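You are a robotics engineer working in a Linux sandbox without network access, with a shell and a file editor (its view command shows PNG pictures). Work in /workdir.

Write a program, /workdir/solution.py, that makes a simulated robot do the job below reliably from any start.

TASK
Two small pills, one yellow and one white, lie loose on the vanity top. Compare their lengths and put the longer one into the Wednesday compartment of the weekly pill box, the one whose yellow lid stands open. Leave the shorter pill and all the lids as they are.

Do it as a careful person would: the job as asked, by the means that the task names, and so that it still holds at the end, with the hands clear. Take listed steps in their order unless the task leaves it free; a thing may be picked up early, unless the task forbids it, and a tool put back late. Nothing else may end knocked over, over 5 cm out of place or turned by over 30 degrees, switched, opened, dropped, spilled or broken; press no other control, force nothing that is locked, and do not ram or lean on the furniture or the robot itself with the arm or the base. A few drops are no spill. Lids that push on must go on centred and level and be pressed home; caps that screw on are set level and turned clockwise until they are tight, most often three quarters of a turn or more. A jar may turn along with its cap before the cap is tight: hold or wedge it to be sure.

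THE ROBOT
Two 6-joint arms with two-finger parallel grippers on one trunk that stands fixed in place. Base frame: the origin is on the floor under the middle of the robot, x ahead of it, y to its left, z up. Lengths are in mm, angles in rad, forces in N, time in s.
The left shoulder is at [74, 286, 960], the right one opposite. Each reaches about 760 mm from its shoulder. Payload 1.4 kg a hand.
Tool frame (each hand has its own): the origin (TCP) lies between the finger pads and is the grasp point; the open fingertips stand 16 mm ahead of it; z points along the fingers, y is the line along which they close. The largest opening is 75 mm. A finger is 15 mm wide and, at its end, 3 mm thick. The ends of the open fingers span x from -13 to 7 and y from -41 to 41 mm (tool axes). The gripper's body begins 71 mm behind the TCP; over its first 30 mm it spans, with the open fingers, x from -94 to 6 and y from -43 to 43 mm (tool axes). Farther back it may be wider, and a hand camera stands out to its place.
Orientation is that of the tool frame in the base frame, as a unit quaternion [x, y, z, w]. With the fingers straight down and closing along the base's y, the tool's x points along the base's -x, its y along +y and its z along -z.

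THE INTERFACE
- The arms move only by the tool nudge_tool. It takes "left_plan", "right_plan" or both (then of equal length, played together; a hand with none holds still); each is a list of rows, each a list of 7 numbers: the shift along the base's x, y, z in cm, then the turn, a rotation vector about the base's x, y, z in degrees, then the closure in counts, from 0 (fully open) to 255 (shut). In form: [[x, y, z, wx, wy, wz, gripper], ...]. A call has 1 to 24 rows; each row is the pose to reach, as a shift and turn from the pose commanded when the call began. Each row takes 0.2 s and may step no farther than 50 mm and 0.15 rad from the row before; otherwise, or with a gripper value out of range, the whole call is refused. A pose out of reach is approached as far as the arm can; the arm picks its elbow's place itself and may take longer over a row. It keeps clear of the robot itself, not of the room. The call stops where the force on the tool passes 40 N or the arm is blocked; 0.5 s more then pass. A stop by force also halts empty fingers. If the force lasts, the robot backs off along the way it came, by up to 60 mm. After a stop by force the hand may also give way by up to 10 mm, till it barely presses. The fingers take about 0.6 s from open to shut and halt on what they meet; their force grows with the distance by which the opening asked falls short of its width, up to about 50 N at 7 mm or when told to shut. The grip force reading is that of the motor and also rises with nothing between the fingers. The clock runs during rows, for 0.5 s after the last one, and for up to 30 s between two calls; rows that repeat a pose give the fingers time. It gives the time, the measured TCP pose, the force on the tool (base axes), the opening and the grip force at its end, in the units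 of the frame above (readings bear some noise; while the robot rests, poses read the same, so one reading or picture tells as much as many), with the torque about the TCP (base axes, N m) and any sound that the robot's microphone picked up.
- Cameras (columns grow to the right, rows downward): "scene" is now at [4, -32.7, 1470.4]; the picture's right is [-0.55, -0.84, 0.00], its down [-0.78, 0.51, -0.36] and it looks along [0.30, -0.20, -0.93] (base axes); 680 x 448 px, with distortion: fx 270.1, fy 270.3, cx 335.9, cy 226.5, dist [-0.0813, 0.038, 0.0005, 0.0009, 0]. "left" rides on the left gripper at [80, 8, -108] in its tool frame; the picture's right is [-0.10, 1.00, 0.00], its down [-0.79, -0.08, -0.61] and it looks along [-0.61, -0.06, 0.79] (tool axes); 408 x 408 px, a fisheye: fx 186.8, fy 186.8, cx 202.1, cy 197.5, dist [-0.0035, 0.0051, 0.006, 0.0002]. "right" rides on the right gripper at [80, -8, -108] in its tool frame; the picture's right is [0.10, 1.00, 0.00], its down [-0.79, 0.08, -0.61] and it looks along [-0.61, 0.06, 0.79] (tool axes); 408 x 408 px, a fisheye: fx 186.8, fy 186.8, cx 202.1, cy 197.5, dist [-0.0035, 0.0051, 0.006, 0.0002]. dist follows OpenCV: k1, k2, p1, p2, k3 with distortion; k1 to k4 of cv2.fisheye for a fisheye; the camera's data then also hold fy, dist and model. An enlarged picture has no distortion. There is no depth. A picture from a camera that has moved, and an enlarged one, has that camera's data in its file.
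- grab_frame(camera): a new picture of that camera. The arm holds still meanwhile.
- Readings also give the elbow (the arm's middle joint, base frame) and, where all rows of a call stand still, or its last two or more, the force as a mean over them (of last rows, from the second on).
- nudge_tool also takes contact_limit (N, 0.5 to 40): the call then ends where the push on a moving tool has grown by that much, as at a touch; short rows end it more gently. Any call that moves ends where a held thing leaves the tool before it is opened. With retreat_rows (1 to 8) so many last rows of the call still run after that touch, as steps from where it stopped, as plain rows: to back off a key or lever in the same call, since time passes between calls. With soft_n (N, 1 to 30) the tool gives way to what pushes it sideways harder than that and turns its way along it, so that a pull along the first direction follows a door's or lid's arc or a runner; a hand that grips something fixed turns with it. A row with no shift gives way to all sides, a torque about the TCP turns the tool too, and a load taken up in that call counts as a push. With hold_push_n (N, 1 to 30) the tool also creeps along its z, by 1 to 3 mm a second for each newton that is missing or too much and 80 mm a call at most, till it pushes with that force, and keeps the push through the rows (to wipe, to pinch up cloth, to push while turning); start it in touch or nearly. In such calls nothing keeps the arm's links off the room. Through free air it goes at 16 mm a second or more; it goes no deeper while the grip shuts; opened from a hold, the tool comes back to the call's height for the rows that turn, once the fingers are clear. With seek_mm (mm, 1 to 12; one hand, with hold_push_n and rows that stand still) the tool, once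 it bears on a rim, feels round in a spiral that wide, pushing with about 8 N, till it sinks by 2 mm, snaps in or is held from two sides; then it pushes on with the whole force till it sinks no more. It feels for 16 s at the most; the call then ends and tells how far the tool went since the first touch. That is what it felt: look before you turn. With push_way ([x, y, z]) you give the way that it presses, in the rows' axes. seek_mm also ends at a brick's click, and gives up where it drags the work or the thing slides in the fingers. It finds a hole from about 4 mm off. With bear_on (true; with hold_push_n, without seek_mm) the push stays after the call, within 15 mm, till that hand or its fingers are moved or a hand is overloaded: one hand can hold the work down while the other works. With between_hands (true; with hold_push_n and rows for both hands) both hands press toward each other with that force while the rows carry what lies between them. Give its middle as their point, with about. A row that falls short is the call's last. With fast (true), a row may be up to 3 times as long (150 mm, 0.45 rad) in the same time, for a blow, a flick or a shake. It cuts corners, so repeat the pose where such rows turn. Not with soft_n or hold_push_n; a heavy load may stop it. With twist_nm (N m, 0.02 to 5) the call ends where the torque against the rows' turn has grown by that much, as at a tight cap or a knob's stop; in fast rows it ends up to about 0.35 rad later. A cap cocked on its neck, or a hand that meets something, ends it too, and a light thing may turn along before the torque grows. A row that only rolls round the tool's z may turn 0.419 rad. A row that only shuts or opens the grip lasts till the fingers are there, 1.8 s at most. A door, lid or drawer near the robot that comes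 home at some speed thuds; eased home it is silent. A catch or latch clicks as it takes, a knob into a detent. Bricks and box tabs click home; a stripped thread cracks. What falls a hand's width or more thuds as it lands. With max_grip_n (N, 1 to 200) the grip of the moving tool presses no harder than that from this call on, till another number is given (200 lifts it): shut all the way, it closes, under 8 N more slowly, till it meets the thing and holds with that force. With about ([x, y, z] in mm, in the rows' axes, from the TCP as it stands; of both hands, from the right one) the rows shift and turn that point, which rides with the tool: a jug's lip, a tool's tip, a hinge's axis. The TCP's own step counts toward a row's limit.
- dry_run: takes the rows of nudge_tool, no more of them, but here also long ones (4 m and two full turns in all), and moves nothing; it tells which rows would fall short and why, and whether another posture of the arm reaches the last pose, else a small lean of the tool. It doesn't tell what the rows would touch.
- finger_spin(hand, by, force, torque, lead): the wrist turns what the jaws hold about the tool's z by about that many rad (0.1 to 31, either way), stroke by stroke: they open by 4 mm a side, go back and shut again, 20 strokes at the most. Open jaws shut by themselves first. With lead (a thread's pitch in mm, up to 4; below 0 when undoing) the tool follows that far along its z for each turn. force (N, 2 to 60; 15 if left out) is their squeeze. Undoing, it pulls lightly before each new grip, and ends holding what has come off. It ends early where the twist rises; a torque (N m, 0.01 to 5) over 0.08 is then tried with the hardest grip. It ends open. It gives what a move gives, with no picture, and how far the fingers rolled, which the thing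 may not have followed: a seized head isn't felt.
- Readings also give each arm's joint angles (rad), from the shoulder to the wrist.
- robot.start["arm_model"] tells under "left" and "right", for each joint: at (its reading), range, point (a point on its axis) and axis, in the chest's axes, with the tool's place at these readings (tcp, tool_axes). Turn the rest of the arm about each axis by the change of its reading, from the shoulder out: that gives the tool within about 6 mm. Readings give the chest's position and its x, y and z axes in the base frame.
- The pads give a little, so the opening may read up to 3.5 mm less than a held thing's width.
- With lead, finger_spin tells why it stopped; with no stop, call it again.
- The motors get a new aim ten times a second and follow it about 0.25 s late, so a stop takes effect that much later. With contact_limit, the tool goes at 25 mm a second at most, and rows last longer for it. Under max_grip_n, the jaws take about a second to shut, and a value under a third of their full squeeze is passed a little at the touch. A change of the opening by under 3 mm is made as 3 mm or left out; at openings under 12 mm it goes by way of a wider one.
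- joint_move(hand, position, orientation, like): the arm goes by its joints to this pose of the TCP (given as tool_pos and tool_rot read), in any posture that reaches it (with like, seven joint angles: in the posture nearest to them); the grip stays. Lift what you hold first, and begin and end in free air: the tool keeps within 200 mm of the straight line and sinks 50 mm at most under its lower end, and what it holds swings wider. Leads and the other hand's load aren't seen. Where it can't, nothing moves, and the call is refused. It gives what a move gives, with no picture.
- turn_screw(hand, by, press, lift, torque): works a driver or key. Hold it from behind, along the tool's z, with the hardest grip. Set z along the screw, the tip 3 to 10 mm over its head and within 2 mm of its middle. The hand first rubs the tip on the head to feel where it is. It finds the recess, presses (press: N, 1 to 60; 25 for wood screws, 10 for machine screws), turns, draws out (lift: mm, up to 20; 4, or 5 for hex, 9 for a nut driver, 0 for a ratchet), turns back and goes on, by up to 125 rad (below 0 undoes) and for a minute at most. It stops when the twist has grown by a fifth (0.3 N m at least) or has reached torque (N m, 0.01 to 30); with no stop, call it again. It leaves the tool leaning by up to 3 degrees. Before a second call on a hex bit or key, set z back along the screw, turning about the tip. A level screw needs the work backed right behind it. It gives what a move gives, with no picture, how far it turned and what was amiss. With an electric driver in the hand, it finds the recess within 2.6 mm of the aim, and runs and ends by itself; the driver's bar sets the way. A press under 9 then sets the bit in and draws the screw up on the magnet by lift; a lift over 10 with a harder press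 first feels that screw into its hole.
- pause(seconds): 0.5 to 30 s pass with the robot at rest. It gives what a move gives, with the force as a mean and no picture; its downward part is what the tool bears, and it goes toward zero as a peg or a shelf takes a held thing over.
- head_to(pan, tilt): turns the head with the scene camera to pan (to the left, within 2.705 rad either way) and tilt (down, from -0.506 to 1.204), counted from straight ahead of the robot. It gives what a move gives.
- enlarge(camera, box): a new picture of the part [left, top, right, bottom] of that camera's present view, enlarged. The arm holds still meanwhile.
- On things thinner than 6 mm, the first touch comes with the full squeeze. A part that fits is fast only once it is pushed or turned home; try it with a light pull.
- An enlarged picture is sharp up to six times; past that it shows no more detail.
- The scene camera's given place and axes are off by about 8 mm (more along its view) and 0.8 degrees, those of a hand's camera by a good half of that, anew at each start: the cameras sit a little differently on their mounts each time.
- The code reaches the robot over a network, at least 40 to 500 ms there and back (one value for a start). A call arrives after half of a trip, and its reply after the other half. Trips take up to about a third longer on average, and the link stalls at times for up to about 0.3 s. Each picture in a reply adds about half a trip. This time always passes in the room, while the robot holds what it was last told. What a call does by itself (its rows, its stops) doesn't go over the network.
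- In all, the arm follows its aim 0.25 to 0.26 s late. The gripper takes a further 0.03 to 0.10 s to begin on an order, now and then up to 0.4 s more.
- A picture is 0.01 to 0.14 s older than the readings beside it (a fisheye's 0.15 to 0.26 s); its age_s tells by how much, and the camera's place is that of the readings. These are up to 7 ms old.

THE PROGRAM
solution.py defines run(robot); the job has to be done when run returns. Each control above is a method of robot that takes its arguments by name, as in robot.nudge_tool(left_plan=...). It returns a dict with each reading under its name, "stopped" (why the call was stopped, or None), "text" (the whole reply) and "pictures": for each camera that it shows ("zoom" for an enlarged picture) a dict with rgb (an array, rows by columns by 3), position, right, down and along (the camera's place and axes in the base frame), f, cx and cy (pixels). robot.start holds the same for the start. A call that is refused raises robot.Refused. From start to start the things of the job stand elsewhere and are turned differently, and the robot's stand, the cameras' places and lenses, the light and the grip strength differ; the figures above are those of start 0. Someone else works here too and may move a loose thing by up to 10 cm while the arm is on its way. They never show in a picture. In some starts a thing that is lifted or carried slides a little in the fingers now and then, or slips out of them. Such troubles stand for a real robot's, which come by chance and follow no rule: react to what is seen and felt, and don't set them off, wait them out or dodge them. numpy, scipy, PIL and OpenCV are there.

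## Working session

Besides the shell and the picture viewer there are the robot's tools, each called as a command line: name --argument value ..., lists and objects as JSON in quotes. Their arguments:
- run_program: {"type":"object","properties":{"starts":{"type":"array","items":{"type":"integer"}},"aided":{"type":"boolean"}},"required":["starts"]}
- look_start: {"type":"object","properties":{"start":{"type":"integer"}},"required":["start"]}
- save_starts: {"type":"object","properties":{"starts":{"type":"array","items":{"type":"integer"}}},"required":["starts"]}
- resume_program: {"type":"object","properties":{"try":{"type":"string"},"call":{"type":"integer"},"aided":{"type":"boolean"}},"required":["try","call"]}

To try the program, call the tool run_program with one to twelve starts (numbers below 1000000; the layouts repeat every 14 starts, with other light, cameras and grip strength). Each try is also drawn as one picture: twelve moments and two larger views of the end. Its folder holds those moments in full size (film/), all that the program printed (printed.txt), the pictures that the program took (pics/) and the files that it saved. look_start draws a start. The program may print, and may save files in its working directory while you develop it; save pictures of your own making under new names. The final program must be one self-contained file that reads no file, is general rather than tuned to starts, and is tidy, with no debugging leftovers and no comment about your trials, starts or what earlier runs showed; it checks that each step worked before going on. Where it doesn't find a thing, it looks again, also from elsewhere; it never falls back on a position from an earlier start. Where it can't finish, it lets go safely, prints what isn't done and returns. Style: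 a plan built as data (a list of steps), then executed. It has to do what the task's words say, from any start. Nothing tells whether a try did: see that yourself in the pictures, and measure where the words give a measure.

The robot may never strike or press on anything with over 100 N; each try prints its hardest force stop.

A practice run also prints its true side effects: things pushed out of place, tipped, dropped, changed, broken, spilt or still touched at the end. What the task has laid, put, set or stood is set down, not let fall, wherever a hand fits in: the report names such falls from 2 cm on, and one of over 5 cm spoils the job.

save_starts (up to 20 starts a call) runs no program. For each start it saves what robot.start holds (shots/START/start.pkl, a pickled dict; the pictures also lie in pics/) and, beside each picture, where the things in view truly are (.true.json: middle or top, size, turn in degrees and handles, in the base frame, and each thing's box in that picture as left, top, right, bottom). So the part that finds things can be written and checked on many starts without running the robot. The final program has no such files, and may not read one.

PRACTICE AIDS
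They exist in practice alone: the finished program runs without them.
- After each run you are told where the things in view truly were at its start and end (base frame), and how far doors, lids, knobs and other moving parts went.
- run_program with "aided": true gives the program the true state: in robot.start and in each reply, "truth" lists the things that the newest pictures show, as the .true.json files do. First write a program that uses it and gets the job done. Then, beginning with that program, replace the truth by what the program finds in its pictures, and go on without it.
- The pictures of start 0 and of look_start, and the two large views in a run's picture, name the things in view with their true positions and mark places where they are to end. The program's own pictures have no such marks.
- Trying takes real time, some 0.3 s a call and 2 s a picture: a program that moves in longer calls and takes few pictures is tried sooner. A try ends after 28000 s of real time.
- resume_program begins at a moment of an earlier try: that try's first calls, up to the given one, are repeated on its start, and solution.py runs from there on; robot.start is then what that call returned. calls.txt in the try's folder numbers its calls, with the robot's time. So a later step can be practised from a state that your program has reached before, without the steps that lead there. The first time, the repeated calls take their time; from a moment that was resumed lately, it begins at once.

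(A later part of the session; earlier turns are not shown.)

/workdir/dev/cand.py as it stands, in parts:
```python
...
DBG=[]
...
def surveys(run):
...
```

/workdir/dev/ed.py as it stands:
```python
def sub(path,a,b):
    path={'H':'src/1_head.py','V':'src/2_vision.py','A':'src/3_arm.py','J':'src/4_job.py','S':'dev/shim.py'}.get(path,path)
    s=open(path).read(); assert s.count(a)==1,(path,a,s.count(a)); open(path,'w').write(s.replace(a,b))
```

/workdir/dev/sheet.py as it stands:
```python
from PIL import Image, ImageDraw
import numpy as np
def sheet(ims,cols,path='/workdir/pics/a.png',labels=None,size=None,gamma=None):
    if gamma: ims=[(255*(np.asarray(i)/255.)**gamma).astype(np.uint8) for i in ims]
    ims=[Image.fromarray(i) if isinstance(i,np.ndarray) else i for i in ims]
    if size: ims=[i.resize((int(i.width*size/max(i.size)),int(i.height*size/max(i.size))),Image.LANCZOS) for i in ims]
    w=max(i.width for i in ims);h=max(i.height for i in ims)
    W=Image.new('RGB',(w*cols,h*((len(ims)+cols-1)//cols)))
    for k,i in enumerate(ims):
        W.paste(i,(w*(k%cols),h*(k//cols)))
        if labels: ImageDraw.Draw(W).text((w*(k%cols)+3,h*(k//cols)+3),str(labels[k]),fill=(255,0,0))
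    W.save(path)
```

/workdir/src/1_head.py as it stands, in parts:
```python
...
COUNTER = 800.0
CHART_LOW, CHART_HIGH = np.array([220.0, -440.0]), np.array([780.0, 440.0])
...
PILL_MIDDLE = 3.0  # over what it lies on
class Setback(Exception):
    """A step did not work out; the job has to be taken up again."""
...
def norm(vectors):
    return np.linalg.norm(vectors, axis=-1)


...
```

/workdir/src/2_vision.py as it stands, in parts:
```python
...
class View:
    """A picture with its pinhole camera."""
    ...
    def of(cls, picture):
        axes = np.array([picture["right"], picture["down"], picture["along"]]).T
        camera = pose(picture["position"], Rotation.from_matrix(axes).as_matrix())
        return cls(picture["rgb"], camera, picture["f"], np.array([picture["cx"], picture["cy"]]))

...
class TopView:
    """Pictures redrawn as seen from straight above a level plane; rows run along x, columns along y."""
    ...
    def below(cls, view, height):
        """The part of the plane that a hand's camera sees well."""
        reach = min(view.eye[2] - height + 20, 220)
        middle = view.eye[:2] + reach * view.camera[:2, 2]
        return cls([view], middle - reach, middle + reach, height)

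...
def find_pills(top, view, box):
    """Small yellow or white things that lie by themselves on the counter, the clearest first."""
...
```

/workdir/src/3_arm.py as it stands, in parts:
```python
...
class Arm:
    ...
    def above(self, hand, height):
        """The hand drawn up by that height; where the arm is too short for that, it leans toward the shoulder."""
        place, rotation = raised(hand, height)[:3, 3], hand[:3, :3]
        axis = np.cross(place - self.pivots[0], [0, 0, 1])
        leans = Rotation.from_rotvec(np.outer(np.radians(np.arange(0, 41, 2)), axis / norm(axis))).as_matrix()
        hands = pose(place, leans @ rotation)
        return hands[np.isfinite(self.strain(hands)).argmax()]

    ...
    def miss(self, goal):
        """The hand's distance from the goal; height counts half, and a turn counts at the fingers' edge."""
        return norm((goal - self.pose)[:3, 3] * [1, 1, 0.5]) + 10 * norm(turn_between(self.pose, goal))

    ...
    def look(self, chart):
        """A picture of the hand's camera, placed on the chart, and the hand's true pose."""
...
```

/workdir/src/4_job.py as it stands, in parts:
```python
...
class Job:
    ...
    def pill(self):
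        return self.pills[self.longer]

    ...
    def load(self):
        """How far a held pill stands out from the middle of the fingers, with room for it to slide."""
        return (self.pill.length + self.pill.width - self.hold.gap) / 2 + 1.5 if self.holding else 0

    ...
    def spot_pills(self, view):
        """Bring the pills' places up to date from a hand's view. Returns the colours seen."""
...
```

```bash
cd /workdir; cat src/4_job.py; cat dev/shim.py dev/cand.py dev/t_hand.py dev/log.sh dev/build.sh; ls runs runs/021
```

```text
# ---------------------------------------------------------------- the job

PARKING = {"right": [230, -420, 980], "left": [230, 420, 980]}
HEAD_PANS, HEAD_TILT = (0, 0.15, -0.15), 0.98
TILES = combinations((365, 600), (-260, 0, 260), [COUNTER])
AROUND_BOX = np.array([[0, 0, 0], [0, 70, 0], [0, -60, 0], [110, 60, 0], [110, -60, 0], [-90, 0, 0]])
ALL_OVER = combinations((370, 520), (-250, -80, 80, 250), [COUNTER])
BETWEEN_HANDS = np.array([410, 0, COUNTER + PILL_MIDDLE])
ROUNDS = 8


class Job:
    """What is known of the scene, and the steps of the work. A step that fails raises Setback."""

    def __init__(self, robot):
        self.robot, self.pans = robot, cycle(HEAD_PANS)
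        self.arms = [Arm(robot, name) for name in PARKING]
        self.arm = self.head = self.head_error = self.chart = self.box = self.clutter = None
        self.pills, self.longer, self.hold, self.release = {}, None, None, None
        self.holding = self.in_well = False

    # -- what is known

    @property
    def pill(self):
        return self.pills[self.longer]

    @property
    def load(self):
        """How far a held pill stands out from the middle of the fingers, with room for it to slide."""
        return (self.pill.length + self.pill.width - self.hold.gap) / 2 + 1.5 if self.holding else 0

    def obstacles(self):
        others = [pill_points(pill) for colour, pill in self.pills.items() if colour != self.longer]
        return np.concatenate([from_frame(self.box, box_points()), self.clutter, *others])

    def lead(self):
        """By how much one pill is longer than the other; 0 unless both were seen whole."""
        lengths = [pill.length for pill in self.pills.values() if pill.whole]
        return np.ptp(lengths) if len(lengths) == 2 else 0

    def feels_pill(self):
        return self.arm.gap > self.pill.width - 4.5

    def check_hold(self):
        if self.holding and not self.feels_pill():
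            self.holding = False
            raise Setback("the pill is not between the fingers")

    # -- looking and moving

    def head_view(self, point, half_angle):
        """An enlarged picture of the head camera around a point."""
        half = half_angle * self.head.focal * np.array([1, 0.66])
        middle = np.clip(self.head.project(np.array([point]))[0], half, self.head.rgb.shape[1::-1] - half)
        box = np.r_[middle - half, middle + half].astype(int).tolist()
        return View.of(self.robot.enlarge(camera="scene", box=box)["pictures"]["zoom"]).moved(self.head_error)

    def look(self):
        """Learn from the hand's camera where the hand and the box are. Returns the view, and if it has the box."""
        view, true = self.arm.look(self.chart)
        self.arm.learn(true)
        found = find_box(TopView.below(view, COUNTER + LID_MIDDLE), self.box)
        if found:
            self.box = found[0]
        return view, bool(found)

    def spot_pills(self, view):
        """Bring the pills' places up to date from a hand's view. Returns the colours seen."""
        found, seen = find_pills(TopView.below(view, COUNTER + PILL_MIDDLE), view, self.box), set()
        for colour in {pill.colour for pill in found}:
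            alike = [pill for pill in found if pill.colour == colour]
            known = self.pills.get(colour, alike[0])
            if self.longer and known.whole:
                alike = [replace(pill, length=known.length, width=known.width, whole=True) for pill in alike
                         if abs(pill.length - known.length) < 3 and pill.width > known.width - 2]
            nearest = min(alike, key=lambda pill: norm(pill.middle - known.middle), default=None)
            if nearest and norm(nearest.middle - known.middle) < 130:
                self.pills[colour] = nearest
                seen.add(colour)
        return seen

    def travel(self, goal, within=np.inf):
        """Take the hand to the goal, around whatever is in the way, and let it settle there."""
        arm = self.arm
        if norm((goal - arm.pose)[:2, 3]) > 8 or norm(turn_between(arm.pose, goal)) > 0.2:
            for waypoint in plan_route(arm, goal, arm.gap + 2, self.obstacles(), self.load):
                way = arm.miss(waypoint)
                if way > 4:
                    arm.move(waypoint, 12 if self.holding else 20)
                    self.check_hold()
                if way > 60 and arm.pose[2, 3] < COUNTER + 70:
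                    with suppress(Setback):
                        arm.learn(arm.look(self.chart)[1])
        if goal[2, 3] < arm.pose[2, 3] - 30:
            arm.move(arm.above(goal, 20))
        arm.ease(goal, within)
        self.check_hold()

    def take_up(self, arm):
        """Go on with this arm; the other one gets out of the way."""
        if self.arm not in (None, arm):
            self.park()
        self.arm = arm

    def look_down_on(self, point):
        """Look at a place from above, with the hand at work if it gets there."""
        for arm in sorted(self.arms, key=lambda arm: norm(arm.pose[:3, 3] - point)):
            vantage = plan_vantage(arm, point, self.obstacles())
            if vantage is not None:
                self.take_up(arm)
                self.travel(vantage)
                view, box_seen = self.look()
                self.spot_pills(view)
                self.in_well = bool(self.longer) and box_seen and shows_in_well(view, self.box, self.longer)
                return

    # -- steps

    def lay_down(self):
        """Lay a pill that is still held on a free spot that both hands reach, else where it came from."""
        if self.holding:
            self.arm.grip(0)
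            self.holding = self.feels_pill()
        if not self.holding:
            return
        arm, obstacles = self.arm, self.obstacles()
        spots = BETWEEN_HANDS + combinations(range(-60, 61, 20), range(-140, 141, 20), [0])
        free = [spot for spot in spots if self.chart.bareness(spot, 40, 40) > 0.95 and norm((obstacles - spot)[:, :2]).min() > 45]
        if free:
            spot = min(free, key=lambda spot: norm(spot - BETWEEN_HANDS))
            self.hold = plan_pinch(arm, replace(self.pill, middle=spot), obstacles, self.hold.pose) or self.hold
        arm.ease(arm.above(arm.pose, max(COUNTER + LID_TOP + 12 - arm.pose[2, 3], 0)))
        self.travel(raised(self.hold.pose, 20))
        with suppress(Setback):
            self.look()
        arm.ease(self.hold.pose, 2)
        arm.grip(arm.gap + 8)
        self.holding = False

    def park(self):
        """Take the hands up and out to the sides."""
        for arm in self.arms:
            place = pose(PARKING[arm.name], hand_rotation(180, 0, 0))
            if arm.pose[2, 3] < COUNTER + 90:
                arm.move(arm.above(arm.pose, COUNTER + 90 - arm.pose[2, 3]), 10)
            if arm.miss(place) > 20:
                arm.move(place, 25)

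    def survey(self):
        """Chart the counter with the head camera; the known pitch of the lids sets the scale."""
        self.robot.head_to(pan=next(self.pans), tilt=HEAD_TILT)
        self.head, self.head_error = View.of(self.robot.grab_frame(camera="scene")["pictures"]["scene"]), np.eye(4)
        views = [self.head_view(tile, 0.24) for tile in TILES]
        found = find_box(TopView(views, CHART_LOW, CHART_HIGH, COUNTER + LID_MIDDLE))
        if not found:
            raise Setback("the pill box is not in sight")
        self.box, scale = found
        self.head_error = pose((views[0].eye - self.box[:3, 3] - [0, 0, LID_MIDDLE]) * (1 / scale - 1))
        views = [view.moved(self.head_error) for view in views]
        self.chart = Chart(views)
        self.clutter = find_clutter(self.chart.top, views[0], self.box)
        pills = find_pills(TopView(views, CHART_LOW, CHART_HIGH, COUNTER + PILL_MIDDLE), views[0], self.box)
        self.pills = {pill.colour: pill for pill in reversed(pills)}

    def search(self):
        """Where the head leaves a doubt, look from above: at the pills, around the box, then all over."""
        places = [] if self.longer else [pill.middle for pill in self.pills.values()]
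        for place in [*places, *from_frame(self.box, AROUND_BOX), *ALL_OVER]:
            if self.in_well or self.longer in self.pills or self.lead() > 3:
                return
            self.look_down_on(place)

    def compare(self):
        if self.longer is None:
            if self.lead() < 1:
                raise Setback("the two pills are not both to be seen and told apart")
            self.longer = max(self.pills.values(), key=lambda pill: pill.length).colour
            print(", ".join(f"the {pill.colour} pill is {pill.length:.0f} mm long" for pill in self.pills.values()))
        if self.longer not in self.pills:
            raise Setback(f"the {self.longer} pill is nowhere to be seen")

    def choose_hand(self):
        """The hand that does best at both the pill and the well; failing that, one that can pass the pill over."""
        pinches = [plan_pinch(arm, self.pill, self.obstacles()) for arm in self.arms]
        releases = [plan_release(arm, self.box, pinch.gap - 1.5 if pinch else 6, 8) for arm, pinch in zip(self.arms, pinches)]
        if not any(pinches) or not any(releases):
            raise Setback("neither hand can take the pill to the well")
        scores = [pinch.score + (release.score if release else -100) if pinch else -np.inf
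                  for pinch, release in zip(pinches, releases)]
        self.take_up(self.arms[np.argmax(scores)])
        self.hold = pinches[np.argmax(scores)]

    def gauge_hand(self):
        """Measure the fingertips in the hand's camera, with bare counter behind them."""
        arm, spots = self.arm, combinations(range(380, 521, 35), range(-320, 321, 40), [COUNTER])
        hands = pose(spots + [-60, 0, 100], hand_rotation(180, 0, 0))
        costs = (arm.strain(hands) + norm(spots - self.pill.middle) / 500
                 - [10 * self.chart.bareness(spot, 45, 110) for spot in spots])
        for _ in range(4):
            if arm.tip is None and np.isfinite(costs).any():
                self.travel(hands[costs.argmin()])
                arm.find_own_tips()
                costs[norm(spots - spots[costs.argmin()]) < 70] = np.inf
        if arm.tip is None:
            raise Setback("the hand's camera does not make out the fingertips")

    def close_in(self):
        """Bring the open fingers down over the pill, looking at every stage."""
        arm = self.arm
        for height, tolerance in ((85, 15), (32, 4), (14, 1.6)):
            for tries in range(8):
                self.travel(arm.above(self.hold.pose, height), 0.7 * tolerance)
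                if abs(arm.opening - self.hold.opening) > 1.5:
                    arm.grip(self.hold.opening)
                if self.longer not in self.spot_pills(self.look()[0]):
                    if tries < 2:
                        continue
                    raise Setback("the pill is no longer where it was")
                self.hold = plan_pinch(arm, self.pill, self.obstacles(), self.hold.pose)
                if self.hold is None:
                    raise Setback("the fingers have no room at the pill")
                if arm.miss(arm.above(self.hold.pose, height)) < tolerance * (1 + tries / 8):
                    break
            else:
                raise Setback("the hand does not settle over the pill")

    def pinch(self):
        """Rest the fingertips on the counter on either side of the pill, close them gently and lift."""
        arm, hold = self.arm, self.hold
        for _ in range(5):
            arm.ease(raised(hold.pose, -2.5))
            self.look()
            along, across, _ = into_frame(hold.pose, arm.pose[None, :3, 3])[0]
            if abs(along) < 2.5 and abs(across) < 2 and arm.pose[2, 3] < hold.pose[2, 3] + 2:
                break
            arm.ease(raised(hold.pose, 12), 1.2)
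        else:
            raise Setback("the fingertips do not get down beside the pill")
        arm.grip(0)
        if not hold.gap - 4 < arm.gap < hold.gap + 2:
            arm.grip(hold.opening)
            raise Setback("the fingers have not closed on the pill as they should")
        self.holding = True
        arm.ease(raised(hold.pose, 15))
        self.check_hold()

    def carry(self):
        """Bring the pill to rest just over the well."""
        arm, self.release = self.arm, None
        view = self.head_view(self.box[:3, 3], 0.35)
        found = find_box(TopView([view], self.box[:2, 3] - 230, self.box[:2, 3] + 230, COUNTER + LID_MIDDLE), self.box)
        if found:
            self.box = found[0]
        for height, tolerance in ((LID_TOP + 15, 4), (LID_TOP + 7, 1.6)):
            for tries in range(8):
                before = self.release
                self.release = plan_release(arm, self.box, arm.gap, self.load, before and before.pose)
                if self.release is None:
                    raise Setback(f"the {arm.name} hand does not get into the well")
                over = arm.above(self.release.pose, COUNTER + height - self.release.pose[2, 3])
                if before and arm.miss(over) < tolerance * (1 + tries / 8):
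                    break
                self.travel(over, 0.7 * tolerance)
                if not self.look()[1]:
                    raise Setback("the pill box is no longer where it was")
            else:
                raise Setback("the hand does not settle over the well")

    def put_in(self):
        """Lower the pill into the well, part the fingers a little and draw them out."""
        arm, inside = self.arm, np.linalg.inv(self.box) @ self.release.pose
        for _ in range(3):
            arm.ease(self.box @ inside)
            self.check_hold()
            self.look()
            if arm.miss(self.box @ inside) > 6:
                raise Setback("the fingertips have missed the well")
            if arm.miss(self.box @ inside) < 2:
                break
        held = arm.gap
        for extra in (0, 3):
            if arm.gap < held + 2.5:
                arm.grip(self.release.opening + extra)
        self.holding = False
        arm.ease(raised(self.box @ inside, 22))
        arm.move(arm.above(self.box @ inside, 75), 10)

    def inspect(self):
        self.look_down_on(self.box[:3, 3])
        if not self.in_well:
            raise Setback("the pill is not to be seen in the well")


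HANDS_CLEAR = [
    ("lay down what is held", Job.lay_down),
    ("take the hands away", Job.park),
]
PLAN = HANDS_CLEAR + [
    ("look over the counter", Job.survey),
    ("find the pills", Job.search),
    ("pick out the longer pill", Job.compare),
    ("choose a hand", Job.choose_hand),
    ("find the fingertips", Job.gauge_hand),
    ("reach for the pill", Job.close_in),
    ("pick it up", Job.pinch),
    ("carry it to the Wednesday well", Job.carry),
    ("put it in", Job.put_in),
    ("see that it is there", Job.inspect),
]


def execute(job, plan, until=lambda: False):
    """Take the steps in their order. Returns whether that went without a setback."""
    for name, step in plan:
        if until():
            break
        try:
            step(job)
        except (Setback, job.robot.Refused) as trouble:
            print(f"could not {name}: {trouble}")
            return False
    return True


def run(robot):
    job = Job(robot)
    for _ in range(ROUNDS):
        if execute(job, PLAN, until=lambda: job.in_well):
            break
    if not any(execute(job, HANDS_CLEAR) for _ in range(3)):
        print("not done: the hands are not clear")
    if job.in_well:
        print(f"done: the {job.longer} pill is in the Wednesday well")
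    else:
        print("not done: the longer pill has not been seen in the Wednesday well")


# ======== DEV SHIM (not part of the solution) ========
import pickle as _pk, traceback as _tb, time as _tm
np.set_printoptions(linewidth=200,suppress=True,precision=1)
_LOG=[]; _TXT=[]; _J={}
def _say(*a): _TXT.append(' '.join(str(x) for x in a))
def _ypr(T): return Rotation.from_matrix(T[:3,:3]@np.diag([1,-1,-1])).as_euler('ZYX',degrees=True)
class _Rb:
    def __init__(s,r): s.r=r; s.start=r.start; s.Refused=r.Refused; s.n=0; _LOG.append(('start',{},r.start))
    def __getattr__(s,k):
        f=getattr(s.r,k)
        def g(**kw):
            r=f(**kw); s.n+=1; _LOG.append((k,kw,r))
            if k=='nudge_tool':
                h='left' if 'left_plan' in kw else 'right'
                ex=[l for l in r['text'].split('\n') if not l.startswith(('time_s','left_','right_','chest','head ','left joints','right joints','truth'))]
                if ex or r['stopped']: _say(f'  !#{s.n}',h,r['stopped'],str(ex)[:300],r[h+'_tool_pos'],r[h+'_finger_gap'])
            return r
        return g
def _wrap(cls,name,post):
    f=getattr(cls,name)
    def g(s,*a,**k):
        r=f(s,*a,**k); post(s,r,*a); return r
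    setattr(cls,name,g)
def _look(s,r,*a):
    j=_J['j']; _LOG.append(('placed',{},dict(camera=r[0].camera,true=r[1],box=j.box,hold=j.hold and j.hold.pose)))
    h=j.release if j.holding and j.release else j.hold
    _say(f'  #{s.robot.n} look true',r[1][:3,3],'miss',(r[1]-s.pose)[:3,3],'%.1f'%np.degrees(norm(turn_between(s.pose,r[1]))),'vs',(np.linalg.inv(h.pose)@r[1])[:3,3] if h else '','gap',s.gap)
_wrap(Arm,'look',_look)
_wrap(Arm,'find_own_tips',lambda s,r:_say('  tips',None if s.tip is None else (s.tip-TIP)[:3,3]))
_wrap(Arm,'grip',lambda s,r,o:_say(f'  #{s.robot.n} grip %.1f ->'%o,s.gap,s.reading[s.name+'_grip_force']) if o<19 or s.tip is not None else None)
def _bx(b): return f'{b[:2,3]} %.1f'%np.degrees(np.arctan2(b[1,0],b[0,0]))
def _pl(ps): return [f'{p.colour[0]} {p.middle} h{np.degrees(p.heading)%180:.0f} {p.length:.1f}x{p.width:.1f}' for p in ps.values()]
def _jl(s,r): _TXT[-1]+=' box '+(_bx(s.box) if r[1] else '-')
_wrap(Job,'look',_jl)
def _sp(s,r,v): _say('      ',_pl({c:s.pills[c] for c in sorted(r)}))
_wrap(Job,'spot_pills',_sp)
_run=run
_init=Job.__init__
def _i(s,r): _init(s,r); _J['j']=s
Job.__init__=_i
def _step(name,f):
    def g(job,*a):
        _say(f'== {name} (#{job.robot.n})')
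        try: r=f(job,*a)
        except Setback as e: _say('  SETBACK',e); raise
        if f.__name__=='survey': _say('  box',_bx(job.box),_pl(job.pills),'head',job.head_error[:3,3]); _LOG.append(('survey',{},dict(box=job.box,head=job.head_error)))
        h=job.release if f.__name__=='carry' else job.hold
        if f.__name__ in('choose_hand','close_in','carry') and h: _say('  ',job.arm.name,'hold',h.pose[:3,3],_ypr(h.pose),'in box',_ypr(np.linalg.inv(job.box)@h.pose),'gap %.1f open %.1f score %.1f'%(h.gap,h.opening,h.score))
        return r
    return g
for _k,_v in list(globals().items()):
    if isinstance(_v,list) and _v and isinstance(_v[0],tuple) and len(_v[0])==2 and callable(_v[0][1]) and not _k.startswith('_'):
        _v[:]=[(n,_step(n,f)) for n,f in _v]
def run(robot):
    try: _run(_Rb(robot))
    except Exception: _say(_tb.format_exc()); print('CRASH',_tb.format_exc()[-600:])
    finally:
        open('dev.txt','w').write('\n'.join(_TXT)+'\n'); _pk.dump(_LOG,open('log.pkl','wb'))
import sys,pickle,glob; sys.path.insert(0,'dev')
src=open('src/1_head.py').read()+open('src/2_vision.py').read()+open('src/3_arm.py').read()
src=src.replace("            if fits and vivid","            DBG.append((pill,fits,vivid,alone,green_or_blue[near][wide_ring].mean()))\n            if fits and vivid")
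DBG=[]
exec(src)
from sheet import sheet
np.set_printoptions(linewidth=200,suppress=True,precision=1)
def surveys(run):
    log=pickle.load(open(run+'/log.pkl','rb'))
    if len(log[0])==2 or any(len(e)==2 for e in log):
        vs=[[View.of(r['pictures']['zoom']) for t,r in log if t=='tile']]
    else:
        vs=[]
        for i,e in enumerate(log):
            if e[0]=='head_to': vs.append([View.of(x[2]['pictures']['zoom']) for x in log[i+2:i+8]])
    for views in vs:
        box,scale=find_box(TopView(views,CHART_LOW,CHART_HIGH,COUNTER+LID_MIDDLE))
        he=pose((views[0].eye-box[:3,3]-[0,0,LID_MIDDLE])*(1/scale-1))
        yield [v.moved(he) for v in views],box
def cands(top,view,box):
    DBG.clear(); ps=find_pills(top,view,box)
    for p,f,v,a,g in DBG:
        k=[i for i,q in enumerate(ps) if q is p]
        if k or (f and v>1.2 and a>0.25): print('   ',k or '-',p.colour[0],p.middle[:2],'%.1fx%.1f whole %d vivid %.2f alone %.2f gb %.3f'%(p.length,p.width,p.whole,v,a,g))
    return ps
if __name__=='__main__':
    ims=[]
    for run in sys.argv[1:]:
        if run.isdigit(): run=sorted(glob.glob(f'runs/*_start{run}'))[-1]
        for views,box in surveys(run):
            print(run); top=TopView(views,CHART_LOW,CHART_HIGH,COUNTER+3); cands(top,views[0],box)
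            c=top.cells(box[:3,3]).astype(int); ims.append(top.rgb.astype(np.uint8)[max(c[0]-320,0):c[0]+200,max(c[1]-360,0):c[1]+280][::-1,::-1].copy())
    sheet(ims,min(3,len(ims)))
import sys; sys.path.insert(0,'dev')
from cand import *
def placed(run):
    out={}; n=-1
    for k,kw,r in pickle.load(open(run+'/log.pkl','rb')):
        if k=='placed': out[n]=(replace(View.of(last['pictures']['zoom']),camera=r['camera']),r)
        elif k!='survey': n+=1; last=r
    return out
ims=[];labs=[]
for a in sys.argv[1:]:
    run,*ns=a.split(':')
    if run.isdigit(): run=sorted(glob.glob(f'runs/*_start{run}'))[-1]
    P=placed(run)
    for n in map(int,ns):
        v,info=P[n]; top=TopView.below(v,COUNTER+3); print(run,n); cands(top,v,info['box'])
        c=top.cells(info['hold'][:3,3]).astype(int); h=70
        for p,f,vv,al,g in DBG:
            if norm(p.middle-info['hold'][:3,3])<12: print('      near',p.colour,p.middle,p.length,p.width,f,vv,al,g)
        b,w,r=against_counter(top); print('      tints',[round(float(np.median(x[c[0]-2:c[0]+3,c[1]-2:c[1]+3])),2) for x in (b,w,r)])
        im=cv2.copyMakeBorder(top.rgb.astype(np.uint8),h,h,h,h,0)[c[0]:c[0]+2*h,c[1]:c[1]+2*h][::-1,::-1]
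        m=cv2.copyMakeBorder(np.dstack([np.clip(w/0.9,0,1)*255,bare_counter(top)*100,np.clip(r/0.5,0,1)*255]).astype(np.uint8),h,h,h,h,0)[c[0]:c[0]+2*h,c[1]:c[1]+2*h][::-1,::-1]
        ims+=[v.rgb,im.copy(),m.copy()]; labs+=[n,'','']
sheet(ims,6,labels=labs,size=270)
#!/bin/bash
# brief trace of a run
for s in "$@"; do d=$(ls -d /workdir/runs/*_start$s | tail -1); echo "--- $d"; grep -v "^==\|^       \[" $d/dev.txt | sed 's/look true//; s/  */ /g' | cut -c1-150; done
#!/bin/bash
cd /workdir; cat src/1_head.py src/2_vision.py src/3_arm.py src/4_job.py > solution.py
[ "$1" = final ] || cat dev/shim.py >> solution.py
python -m py_compile solution.py && wc -l solution.py
runs:
002_start0
003_start0
003_start1
003_start2
003_start3
003_start4
003_start5
003_start6
004_start10
004_start11
004_start12
004_start13
004_start7
004_start8
004_start9
005_start1
005_start11
005_start12
005_start13
005_start2
005_start5
005_start6
005_start7
005_start9
006_start9
007_start9
008_start9
009_start2
010_start8
011_start13
011_start8
012_start12
013_start14
013_start15
013_start16
013_start17
013_start18
013_start19
013_start20
014_start30
015_start30
016_start30
017_start31
017_start32
017_start33
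017_start35
018_start31
019_start31
019_start33
020_start33
020_start35
020_start38
020_start39
021_start36
021_start37
021_start38
021_start39
021_start42ls: cannot access 'runs/021': No such file or directory
```

```bash
cd /workdir; ls runs/021_start39 runs/021_start39/* | head -40; cat runs/021_start39/printed.txt; cat runs/021_start39/dev.txt | head -40; cat dev/track.py dev/replay.py; ls shots
```

```text
runs/021_start39/calls.txt
runs/021_start39/dev.txt
runs/021_start39/film.png
runs/021_start39/log.pkl
runs/021_start39/printed.txt
runs/021_start39/solution.py

runs/021_start39:
calls.txt
dev.txt
film
film.png
log.pkl
pics
printed.txt
solution.py

runs/021_start39/film:
00_0s.png
01_27s.png
02_50s.png
03_76s.png
04_109s.png
05_140s.png
06_173s.png
07_215s.png
08_256s.png
09_317s.png
10_368s.png
11_430s.png

runs/021_start39/pics:
000_left.json
000_left.png
000_right.json
000_right.png
000_scene.json
000_scene.png
005_scene.json
005_scene.png
the yellow pill is 15 mm long, the white pill is 9 mm long
could not reach for the pill: the pill is no longer where it was
could not reach for the pill: the pill is no longer where it was
could not reach for the pill: the pill is no longer where it was
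could not reach for the pill: the pill is no longer where it was
could not reach for the pill: the pill is no longer where it was
could not reach for the pill: the pill is no longer where it was
could not reach for the pill: the pill is no longer where it was
could not reach for the pill: the pill is no longer where it was
not done: the longer pill has not been seen in the Wednesday well
== lay down what is held (#0)
== take the hands away (#0)
== look over the counter (#2)
  box [ 520.5 -130.4] 105.0 ['y [ 325.  -161.4  803. ] h114 14.9x7.9', 'w [ 430.9 -151.7  803. ] h56 8.6x7.8'] head [ 12.   -3.2 -16.2]
== find the pills (#10)
== pick out the longer pill (#10)
== choose a hand (#10)
   right hold [ 325.  -161.4  800. ] [114.3   0.    0. ] in box [9.3 0.  0. ] gap 7.9 open 15.9 score 15.2
== find the fingertips (#10)
  tips [-4.8 -4.   3. ]
== reach for the pill (#21)
  #24 grip 15.9 -> 15.7 0.0
  #25 look true [ 345.8 -161.9  884.4] miss [21.8 -0.5  0.2] 1.7 vs [ -9.   18.8 -84.4] gap 15.7 box [ 520.7 -130.3] 105.2
       ['w [ 431.  -151.9  803. ] h62 8.6x7.8']
  #28 look true [ 323.7 -162.1  884.5] miss [ 0.3 -0.  -0.1] 0.2 vs [ -0.1  -1.4 -84.5] gap 15.7 box [ 520.6 -130. ] 105.1
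       ['w [ 431.5 -151.9  803. ] h66 8.6x7.8']
  #30 look true [ 324.6 -161.9  884.4] miss [-0.1 -0.  -0.3] 0.2 vs [ -0.3  -0.6 -84.4] gap 15.7 box [ 520.6 -130.1] 105.0
       ['w [ 431.3 -151.7  803. ] h77 8.6x7.8']
  SETBACK the pill is no longer where it was
== lay down what is held (#30)
== take the hands away (#30)
== look over the counter (#33)
  box [ 520.  -128.8] 104.9 ['y [ 324.3 -159.9  803. ] h114 14.8x7.7', 'w [ 430.3 -150.2  803. ] h46 8.3x8.1'] head [ 10.6  -3.  -14.4]
== find the pills (#41)
== pick out the longer pill (#41)
== choose a hand (#41)
   right hold [ 324.3 -159.9  800. ] [113.6   0.    0. ] in box [8.7 0.  0. ] gap 7.7 open 15.7 score 15.2
== find the fingertips (#41)
== reach for the pill (#41)
  #47 look true [ 323.6 -157.7  884.6] miss [-0.4  1.8  0.4] 0.4 vs [  2.3   0.3 -84.6] gap 15.7 box [ 520.1 -128.6] 105.1
       ['w [ 430.9 -150.4  803. ] h69 8.3x8.1']
  #49 look true [ 323.3 -160.2  885.1] miss [-0.3 -0.2  0.1] 0.1 vs [  0.1  -1.  -85.1] gap 15.7 box [ 520.  -128.6] 105.0
       ['w [ 430.7 -150.3  803. ] h52 8.3x8.1']
  #51 look true [ 323.2 -160.3  884. ] miss [-0.1  0.1 -0.1] 0.3 vs [  0.1  -1.2 -84. ] gap 15.7 box [ 519.9 -128.6] 105.0
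       ['w [ 430.8 -150.5  803. ] h73 8.3x8.1']
  SETBACK the pill is no longer where it was
== lay down what is held (#51)
== take the hands away (#51)
== look over the counter (#54)
  box [ 520.9 -131.8] 105.1 ['y [ 325.5 -162.9  803. ] h114 14.9x8.0', 'w [ 431.6 -153.2  803. ] h62 8.4x7.8'] head [ 13.   -3.2 -17.5]
import sys; sys.path.insert(0,'dev')
from replay import *
class Rb: pass
def track(run):
    if str(run).isdigit(): run=sorted(glob.glob(f'runs/*_start{run}'))[-1]
    log=pickle.load(open(run+'/log.pkl','rb')); rb=Rb(); rb.start=log[0][2]
    arms={h:Arm(rb,h) for h in('left','right')}
    cmd={h:a.chain(a.home)[0] for h,a in arms.items()}; q={h:a.home for h,a in arms.items()}
    n=0; out=[]
    for k,kw,r in log[1:]:
        if k=='placed': out[-1]['true']=r['true']; continue
        if k=='survey': continue
        n+=1
        if k=='nudge_tool':
            h='left' if 'left_plan' in kw else 'right'; a=arms[h]; row=np.array(kw[h+'_plan'][-1])
            cmd[h]=pose(cmd[h][:3,3]+row[:3]*10,Rotation.from_rotvec(np.radians(row[3:6])).as_matrix()@cmd[h][:3,:3])
            rq=np.array(r[h+'_joint angles'])[a.used]
            q[h]=a.inverse(cmd[h]@TIP,rq)[0]; a.reading=r
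            out.append(dict(n=n,h=h,rows=len(kw[h+'_plan']),cmd=cmd[h]@TIP,read=a.read_pose()@TIP,q=q[h],rq=rq,true=None,r=r,kw=kw))
    return out
if __name__=='__main__':
    np.set_printoptions(precision=1)
    T=track(sys.argv[1]); lo,hi=int(sys.argv[2]),int(sys.argv[3]); last=None
    for e in T:
        if lo<=e['n']<=hi:
            print(e['n'],e['rows'],'dq',np.round((e['q']-last['q'])*1000).astype(int),'lag',np.round((e['rq']-e['q'])*1000).astype(int),'read-cmd',(e['read']-e['cmd'])[:3,3],'true-read','' if e['true'] is None else (e['true']-e['read'])[:3,3])
        last=e
import sys,pickle,time,glob; sys.path.insert(0,'dev')
exec(''.join(open(f'src/{f}.py').read() for f in ('1_head','2_vision','3_arm')))
from sheet import sheet
np.set_printoptions(linewidth=200,suppress=True,precision=2)
def show(p): return f"{p.colour} {p.middle[:2]} h{np.degrees(p.heading)%180:.0f} {p.length:.1f}x{p.width:.1f}"
def placed(run):
    "call number -> (view on chart, info)"
    if str(run).isdigit(): run=sorted(glob.glob(f'runs/*_start{run}'))[-1]
    out={}; n=-1
    for k,kw,r in pickle.load(open(run+'/log.pkl','rb')):
        if k=='placed': out[n]=(replace(View.of(last['pictures']['zoom']),camera=r['camera']),r)
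        elif k!='survey': n+=1; last=r
    return out
0
1
10
11
12
13
2
3
4
5
6
7
8
9
```

```bash
cd /workdir; cat > dev/stats.py <<'EOF'
import sys; sys.path.insert(0,'dev')
from cand import *
from multiprocessing import Pool
def one(run):
    rows=[]
    try: log=pickle.load(open(run+'/log.pkl','rb'))
    except Exception: return rows
    if any(len(e)!=3 for e in log): return rows
    n=-1; known=None
    try: sv=list(surveys(run))
    except Exception as e: print(run,e); return rows
    if not sv: return rows
    for i,(views,box) in enumerate(sv[:2]):
        top=TopView(views,CHART_LOW,CHART_HIGH,COUNTER+3); DBG.clear(); ps=find_pills(top,views[0],box)
        if known is None: known={p.colour:p for p in reversed(ps)}
        for p,f,v,a,g in DBG:
            if f: rows.append((run,'S%d'%i,p.colour,p.colour in known and norm(p.middle-known[p.colour].middle)<8,v,a,g,p.length,p.width,p.whole,p.middle[:2],999))
    cnt=0
    for k,kw,r in log:
        if k=='placed':
            cnt+=1
            if cnt>22: break
            v=replace(View.of(last['pictures']['zoom']),camera=r['camera'])
            top=TopView.below(v,COUNTER+3); DBG.clear(); find_pills(top,v,r['box'])
            for p,f,vv,a,g in DBG:
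                if f: rows.append((run,n,p.colour,p.colour in known and norm(p.middle-known[p.colour].middle)<8,vv,a,g,p.length,p.width,p.whole,p.middle[:2],r['true'][2,3]-800))
        elif k!='survey': n+=1; last=r
    return rows
if __name__=='__main__':
    runs=[r for a in sys.argv[1:] for r in sorted(glob.glob(f'runs/{a}*'))]
    with Pool(2) as p: rows=sum(p.map(one,runs,1),[])
    pickle.dump(rows,open('dev/stats.pkl','wb'))
EOF
time OMP_NUM_THREADS=1 python dev/stats.py 013 014 016 017 018 019 020 021; cat > dev/stats2.py <<'EOF'
import pickle,numpy as np
np.set_printoptions(precision=2,suppress=True,linewidth=200)
rows=pickle.load(open('dev/stats.pkl','rb'))
for col in ('yellow','white'):
    for kind in ('S','H'):
        R=[r for r in rows if r[2]==col and (str(r[1])[0]=='S')==(kind=='S')]
        T=np.array([r[4:9] for r in R if r[3]])
        print(col,kind,'true',len(T),'vivid',np.percentile(T[:,0],[0,2,10,50,100]),'alone',np.percentile(T[:,1],[0,2,10,50]),'gb',np.percentile(T[:,2],[90,98,100]))
        F=[r for r in R if not r[3] and r[5]>0.4 and r[6]<0.03]
        print('  false',len(F))
        for r in sorted(F,key=lambda r:-r[4])[:14]: print('    ',r[0][5:],r[1],'v %.2f a %.2f gb %.3f %.1fx%.1f whole %d'%r[4:10],r[10],'h %.0f'%r[11])
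EOF
python dev/stats2.py
```

```text
yellow S true 22 vivid [1.79 1.79 1.8  1.88 2.11] alone [0.92 0.92 0.92 1.  ] gb [0. 0. 0.]
  false 7
     020_start38 S1 v 2.15 a 0.92 gb 0.000 7.3x5.2 whole 1 [ 753.66 -297.11] h 999
     021_start38 S0 v 2.15 a 0.92 gb 0.000 7.0x5.3 whole 1 [ 753.37 -295.33] h 999
     017_start32 S0 v 2.10 a 0.93 gb 0.000 7.0x5.2 whole 1 [ 746.18 -391.62] h 999
     017_start32 S1 v 1.81 a 1.00 gb 0.000 14.9x8.1 whole 1 [351.61   2.56] h 999
     021_start42 S1 v 1.38 a 0.43 gb 0.000 18.9x5.1 whole 1 [561.16 330.31] h 999
     021_start42 S0 v 1.34 a 0.41 gb 0.000 17.2x5.4 whole 1 [561.74 331.27] h 999
     021_start42 S1 v 1.09 a 0.45 gb 0.000 13.3x6.1 whole 1 [360.58 195.11] h 999
yellow H true 98 vivid [1.33 1.33 1.36 1.59 1.82] alone [0.69 0.7  0.71 1.  ] gb [0. 0. 0.]
  false 44
     021_start38 74 v 2.33 a 0.52 gb 0.000 11.1x6.3 whole 0 [392.09  -7.47] h 66
     021_start37 46 v 2.15 a 1.00 gb 0.000 10.6x5.2 whole 0 [578.5  -16.22] h 1
     016_start30 38 v 2.13 a 0.67 gb 0.000 14.4x10.2 whole 1 [ 444.15 -216.34] h 1
     021_start36 48 v 2.10 a 0.94 gb 0.000 17.7x8.3 whole 1 [438.02 -41.2 ] h 22
     017_start32 113 v 2.05 a 0.51 gb 0.000 15.2x10.2 whole 1 [351.8    2.14] h 1
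     017_start32 107 v 2.04 a 0.46 gb 0.000 15.7x8.4 whole 1 [351.67   3.55] h 1
     016_start30 34 v 2.03 a 1.00 gb 0.000 14.7x7.3 whole 1 [ 443.94 -215.98] h 11
     016_start30 36 v 2.02 a 1.00 gb 0.000 14.7x7.2 whole 1 [ 443.91 -216.09] h 11
     016_start30 32 v 1.99 a 1.00 gb 0.000 14.5x7.4 whole 1 [ 443.98 -216.06] h 13
     017_start32 110 v 1.99 a 0.93 gb 0.000 15.4x7.4 whole 1 [351.76   2.32] h 8
     017_start35 59 v 1.94 a 1.00 gb 0.000 23.7x5.1 whole 0 [587.58 -94.47] h 20
     017_start32 104 v 1.91 a 1.00 gb 0.000 15.1x7.0 whole 1 [351.59   2.52] h 12
     021_start36 35 v 1.90 a 1.00 gb 0.000 14.6x8.0 whole 1 [332.97  41.14] h 32
     016_start30 30 v 1.86 a 1.00 gb 0.000 14.7x7.8 whole 1 [ 444.05 -216.08] h 34
white S true 23 vivid [1.79 1.79 1.82 1.91 2.13] alone [1. 1. 1. 1.] gb [0. 0. 0.]
  false 0
white H true 93 vivid [1.14 1.23 1.52 1.7  2.17] alone [0.76 0.99 1.   1.  ] gb [0. 0. 0.]
  false 21
     016_start30 36 v 2.21 a 0.91 gb 0.000 16.1x12.1 whole 1 [ 595.02 -165.98] h 11
     016_start30 36 v 2.19 a 0.83 gb 0.000 21.0x12.1 whole 1 [ 592.3  -226.42] h 11
     016_start30 34 v 2.17 a 0.82 gb 0.000 19.8x11.9 whole 1 [ 591.71 -226.12] h 11
     017_start35 50 v 2.17 a 0.99 gb 0.000 14.1x7.8 whole 1 [675.23 -81.3 ] h 36
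     016_start30 32 v 2.15 a 0.93 gb 0.000 17.8x13.5 whole 1 [ 596.36 -166.22] h 13
     017_start33 125 v 2.15 a 0.99 gb 0.000 17.8x13.0 whole 1 [ 657.63 -164.81] h 12
     020_start35 49 v 2.11 a 1.00 gb 0.000 16.3x8.6 whole 1 [676.24 -81.29] h 36
     017_start33 127 v 2.11 a 0.98 gb 0.000 15.6x13.1 whole 1 [ 656.76 -164.61] h 11
     016_start30 34 v 2.10 a 0.88 gb 0.000 15.6x9.9 whole 1 [ 594.86 -165.84] h 11
     016_start30 32 v 1.97 a 0.87 gb 0.000 23.3x12.5 whole 1 [ 593.89 -226.69] h 13
     020_start38 27 v 1.96 a 0.43 gb 0.000 7.4x6.6 whole 1 [223.36 -81.26] h 88
     021_start36 65 v 1.90 a 1.00 gb 0.000 13.8x8.8 whole 1 [ 602.23 -197.63] h 100
     017_start35 47 v 1.77 a 0.99 gb 0.000 13.4x8.1 whole 1 [669.68 -20.26] h 33
     017_start35 53 v 1.76 a 0.96 gb 0.000 13.6x10.2 whole 1 [670.2  -20.11] h 32
real	2m8.484s
user	3m35.795s
sys	0m16.259s
```

```bash
cd /workdir; python - <<'EOF'
import sys; sys.path.insert(0,'dev')
from ed import sub
sub('V','"yellow": warm / 0.45','"yellow": warm / 0.38')
sub('V','vivid > 1.45','vivid > 1.25')
EOF
time OMP_NUM_THREADS=1 python dev/stats.py 013 014 016 017 018 019 020 021; python dev/stats2.py | cut -c1-130; python - <<'EOF'
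import pickle,numpy as np
np.set_printoptions(precision=2,suppress=True,linewidth=200)
rows=pickle.load(open('/workdir/dev/stats.pkl','rb'))
for col in ('yellow','white'):
  for lo,hi in ((900,1000),(60,900),(25,60),(8,25),(-9,8)):
    T=np.array([r[7:9] for r in rows if r[2]==col and r[3] and lo<r[11]<hi and r[9]])
    if len(T): print(col,lo,hi,len(T),'len',np.percentile(T[:,0],[0,10,50,90,100]),'wid',np.percentile(T[:,1],[0,10,50,90,100]))
EOF
```

```text
yellow S true 22 vivid [2.07 2.07 2.09 2.18 2.45] alone [0.92 0.92 0.92 1.  ] gb [0. 0. 0.]
  false 17
     020_start38 S1 v 2.40 a 0.94 gb 0.000 7.6x6.0 whole 1 [ 753.6  -297.05] h 999
     021_start38 S1 v 2.40 a 0.94 gb 0.000 7.5x5.7 whole 1 [ 753.32 -297.03] h 999
     021_start38 S0 v 2.36 a 0.94 gb 0.000 7.6x5.8 whole 1 [ 753.35 -295.37] h 999
     016_start30 S0 v 2.35 a 0.96 gb 0.000 7.0x5.5 whole 1 [ 772.07 -320.33] h 999
     020_start38 S0 v 2.35 a 0.95 gb 0.000 7.8x5.8 whole 1 [ 753.22 -295.32] h 999
     017_start32 S0 v 2.34 a 0.95 gb 0.000 7.4x5.8 whole 1 [ 746.27 -391.74] h 999
     014_start30 S0 v 2.29 a 0.97 gb 0.000 7.1x5.7 whole 1 [ 771.67 -320.1 ] h 999
     017_start32 S1 v 2.29 a 0.94 gb 0.000 7.3x5.8 whole 1 [ 743.72 -391.76] h 999
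     014_start30 S1 v 2.27 a 0.97 gb 0.000 7.2x5.9 whole 1 [ 771.96 -320.4 ] h 999
     017_start32 S1 v 2.06 a 1.00 gb 0.000 15.0x8.2 whole 1 [351.63   2.52] h 999
     021_start42 S1 v 1.48 a 0.43 gb 0.000 19.2x7.7 whole 1 [561.02 331.32] h 999
     021_start42 S0 v 1.47 a 0.41 gb 0.000 19.1x7.2 whole 1 [561.7 332. ] h 999
     017_start32 S0 v 1.37 a 0.42 gb 0.000 16.5x5.6 whole 1 [529.89 315.94] h 999
     017_start33 S1 v 1.37 a 0.41 gb 0.000 17.4x6.1 whole 1 [533.67 367.76] h 999
yellow H true 99 vivid [1.13 1.52 1.55 1.81 2.08] alone [0.68 0.7  0.71 1.  ] gb [0. 0. 0.]
  false 47
     021_start38 74 v 2.66 a 0.49 gb 0.000 11.9x6.4 whole 0 [392.02  -7.47] h 66
     021_start37 46 v 2.50 a 1.00 gb 0.000 11.2x5.3 whole 0 [578.34 -16.27] h 1
     021_start36 48 v 2.44 a 0.94 gb 0.000 17.8x8.5 whole 1 [437.99 -41.2 ] h 22
     016_start30 38 v 2.44 a 0.71 gb 0.000 15.0x10.5 whole 1 [ 444.25 -216.45] h 1
     017_start32 107 v 2.36 a 0.47 gb 0.000 16.5x8.5 whole 1 [351.77   3.41] h 1
     017_start32 113 v 2.35 a 0.54 gb 0.000 15.8x10.6 whole 1 [351.97   1.92] h 1
     016_start30 34 v 2.34 a 1.00 gb 0.000 14.8x7.6 whole 1 [ 443.87 -215.87] h 11
     016_start30 36 v 2.32 a 1.00 gb 0.000 15.0x7.5 whole 1 [ 443.8 -216. ] h 11
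     017_start32 110 v 2.30 a 0.93 gb 0.000 15.7x7.5 whole 1 [351.79   2.31] h 8
     016_start30 32 v 2.27 a 1.00 gb 0.000 14.9x7.8 whole 1 [ 443.93 -215.96] h 13
     017_start35 59 v 2.26 a 1.00 gb 0.000 23.6x5.3 whole 0 [587.52 -94.47] h 20
     017_start32 104 v 2.20 a 1.00 gb 0.000 15.0x7.4 whole 1 [351.6    2.47] h 12
     021_start36 35 v 2.19 a 1.00 gb 0.000 14.8x8.3 whole 1 [332.96  41.19] h 32
     016_start30 30 v 2.14 a 1.00 gb 0.000 14.8x8.3 whole 1 [ 444.03 -216.05] h 34
white S true 23 vivid [1.79 1.79 1.82 1.91 2.13] alone [1. 1. 1. 1.] gb [0. 0. 0.]
  false 0
white H true 93 vivid [1.14 1.23 1.52 1.7  2.17] alone [0.76 0.99 1.   1.  ] gb [0. 0. 0.]
  false 21
     016_start30 36 v 2.21 a 0.91 gb 0.000 16.1x12.1 whole 1 [ 595.02 -165.98] h 11
     016_start30 36 v 2.19 a 0.83 gb 0.000 21.0x12.1 whole 1 [ 592.3  -226.42] h 11
     016_start30 34 v 2.17 a 0.82 gb 0.000 19.8x11.9 whole 1 [ 591.71 -226.12] h 11
     017_start35 50 v 2.17 a 0.99 gb 0.000 14.1x7.8 whole 1 [675.23 -81.3 ] h 36
     016_start30 32 v 2.15 a 0.93 gb 0.000 17.8x13.5 whole 1 [ 596.36 -166.22] h 13
     017_start33 125 v 2.15 a 0.99 gb 0.000 17.8x13.0 whole 1 [ 657.63 -164.81] h 12
     020_start35 49 v 2.11 a 1.00 gb 0.000 16.3x8.6 whole 1 [676.24 -81.29] h 36
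     017_start33 127 v 2.11 a 0.98 gb 0.000 15.6x13.1 whole 1 [ 656.76 -164.61] h 11
     016_start30 34 v 2.10 a 0.88 gb 0.000 15.6x9.9 whole 1 [ 594.86 -165.84] h 11
     016_start30 32 v 1.97 a 0.87 gb 0.000 23.3x12.5 whole 1 [ 593.89 -226.69] h 13
     020_start38 27 v 1.96 a 0.43 gb 0.000 7.4x6.6 whole 1 [223.36 -81.26] h 88
     021_start36 65 v 1.90 a 1.00 gb 0.000 13.8x8.8 whole 1 [ 602.23 -197.63] h 100
     017_start35 47 v 1.77 a 0.99 gb 0.000 13.4x8.1 whole 1 [669.68 -20.26] h 33
     017_start35 53 v 1.76 a 0.96 gb 0.000 13.6x10.2 whole 1 [670.2  -20.11] h 32
yellow 900 1000 22 len [14.72 14.91 15.14 15.76 15.85] wid [7.77 7.81 7.98 8.21 8.63]
yellow 60 900 45 len [ 9.32 14.27 14.56 15.14 15.6 ] wid [5.91 7.61 8.12 8.38 8.61]
yellow 25 60 24 len [14.33 15.33 15.61 15.98 16.12] wid [7.29 7.4  7.45 7.98 9.18]
yellow 8 25 21 len [14.54 15.25 16.29 16.97 17.14] wid [7.08 7.12 7.51 8.49 9.04]
yellow -9 8 9 len [14.13 14.81 15.65 17.2  17.28] wid [ 7.34  7.43  8.08  9.74 10.05]
white 900 1000 23 len [8.09 8.21 8.34 8.56 8.64] wid [7.39 7.58 7.8  7.97 8.14]
white 60 900 45 len [6.26 7.33 7.94 8.64 9.19] wid [5.11 5.8  6.55 7.86 8.37]
white 25 60 33 len [7.45 8.   8.24 8.55 8.77] wid [5.38 6.72 7.89 8.25 8.42]
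white 8 25 13 len [7.98 8.22 8.49 8.64 8.82] wid [6.44 6.65 8.05 8.42 8.45]
white -9 8 2 len [8.53 8.53 8.55 8.57 8.57] wid [5.91 6.15 7.11 8.07 8.31]
real	2m8.028s
user	3m36.970s
sys	0m15.170s
```

```bash
cd /workdir; python - <<'EOF'
import sys; sys.path.insert(0,'dev')
from ed import sub
sub('H','''CHART_LOW, CHART_HIGH = np.array([220.0, -440.0]), np.array([780.0, 440.0])
''','''CHART_LOW, CHART_HIGH = np.array([220.0, -440.0]), np.array([780.0, 440.0])
REACH_HIGH = np.array([700.0, 440.0])  # no hand gets down to the counter beyond this
''')
sub('J','TopView(views, CHART_LOW, CHART_HIGH, COUNTER + PILL_MIDDLE)','TopView(views, CHART_LOW, REACH_HIGH, COUNTER + PILL_MIDDLE)')
sub('J','''        arm = self.arm
        for height, tolerance in ((85, 15), (32, 4), (14, 1.6)):
''','''        arm, unseen = self.arm, 0
        for height, tolerance in ((85, 15), (32, 4), (14, 1.6)):
''')
sub('J','''                if self.longer not in self.spot_pills(self.look()[0]):
                    if tries < 2:
                        continue
                    raise Setback("the pill is no longer where it was")
''','''                unseen = 0 if self.longer in self.spot_pills(self.look()[0]) else unseen + 1
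                if unseen > 3:
                    raise Setback("the pill is no longer where it was")
''')
sub('J','''                if arm.miss(arm.above(self.hold.pose, height)) < tolerance * (1 + tries / 8):
                    break
            else:
                raise Setback("the hand does not settle over the pill")''','''                settled = arm.miss(arm.above(self.hold.pose, height)) < tolerance * (1 + tries / 8)
                if settled and (height > 50 or not unseen):
                    break
            else:
                raise Setback("the hand does not settle over the pill")''')
sub('J','abs(pill.length - known.length) < 3 and','abs(pill.length - known.length) < 3.5 and')
EOF
sed -i 's/top=TopView(views,CHART_LOW,CHART_HIGH,COUNTER+3)/top=TopView(views,CHART_LOW,REACH_HIGH,COUNTER+3)/' dev/cand.py dev/stats.py; dev/build.sh
```

```text
1190 solution.py
```

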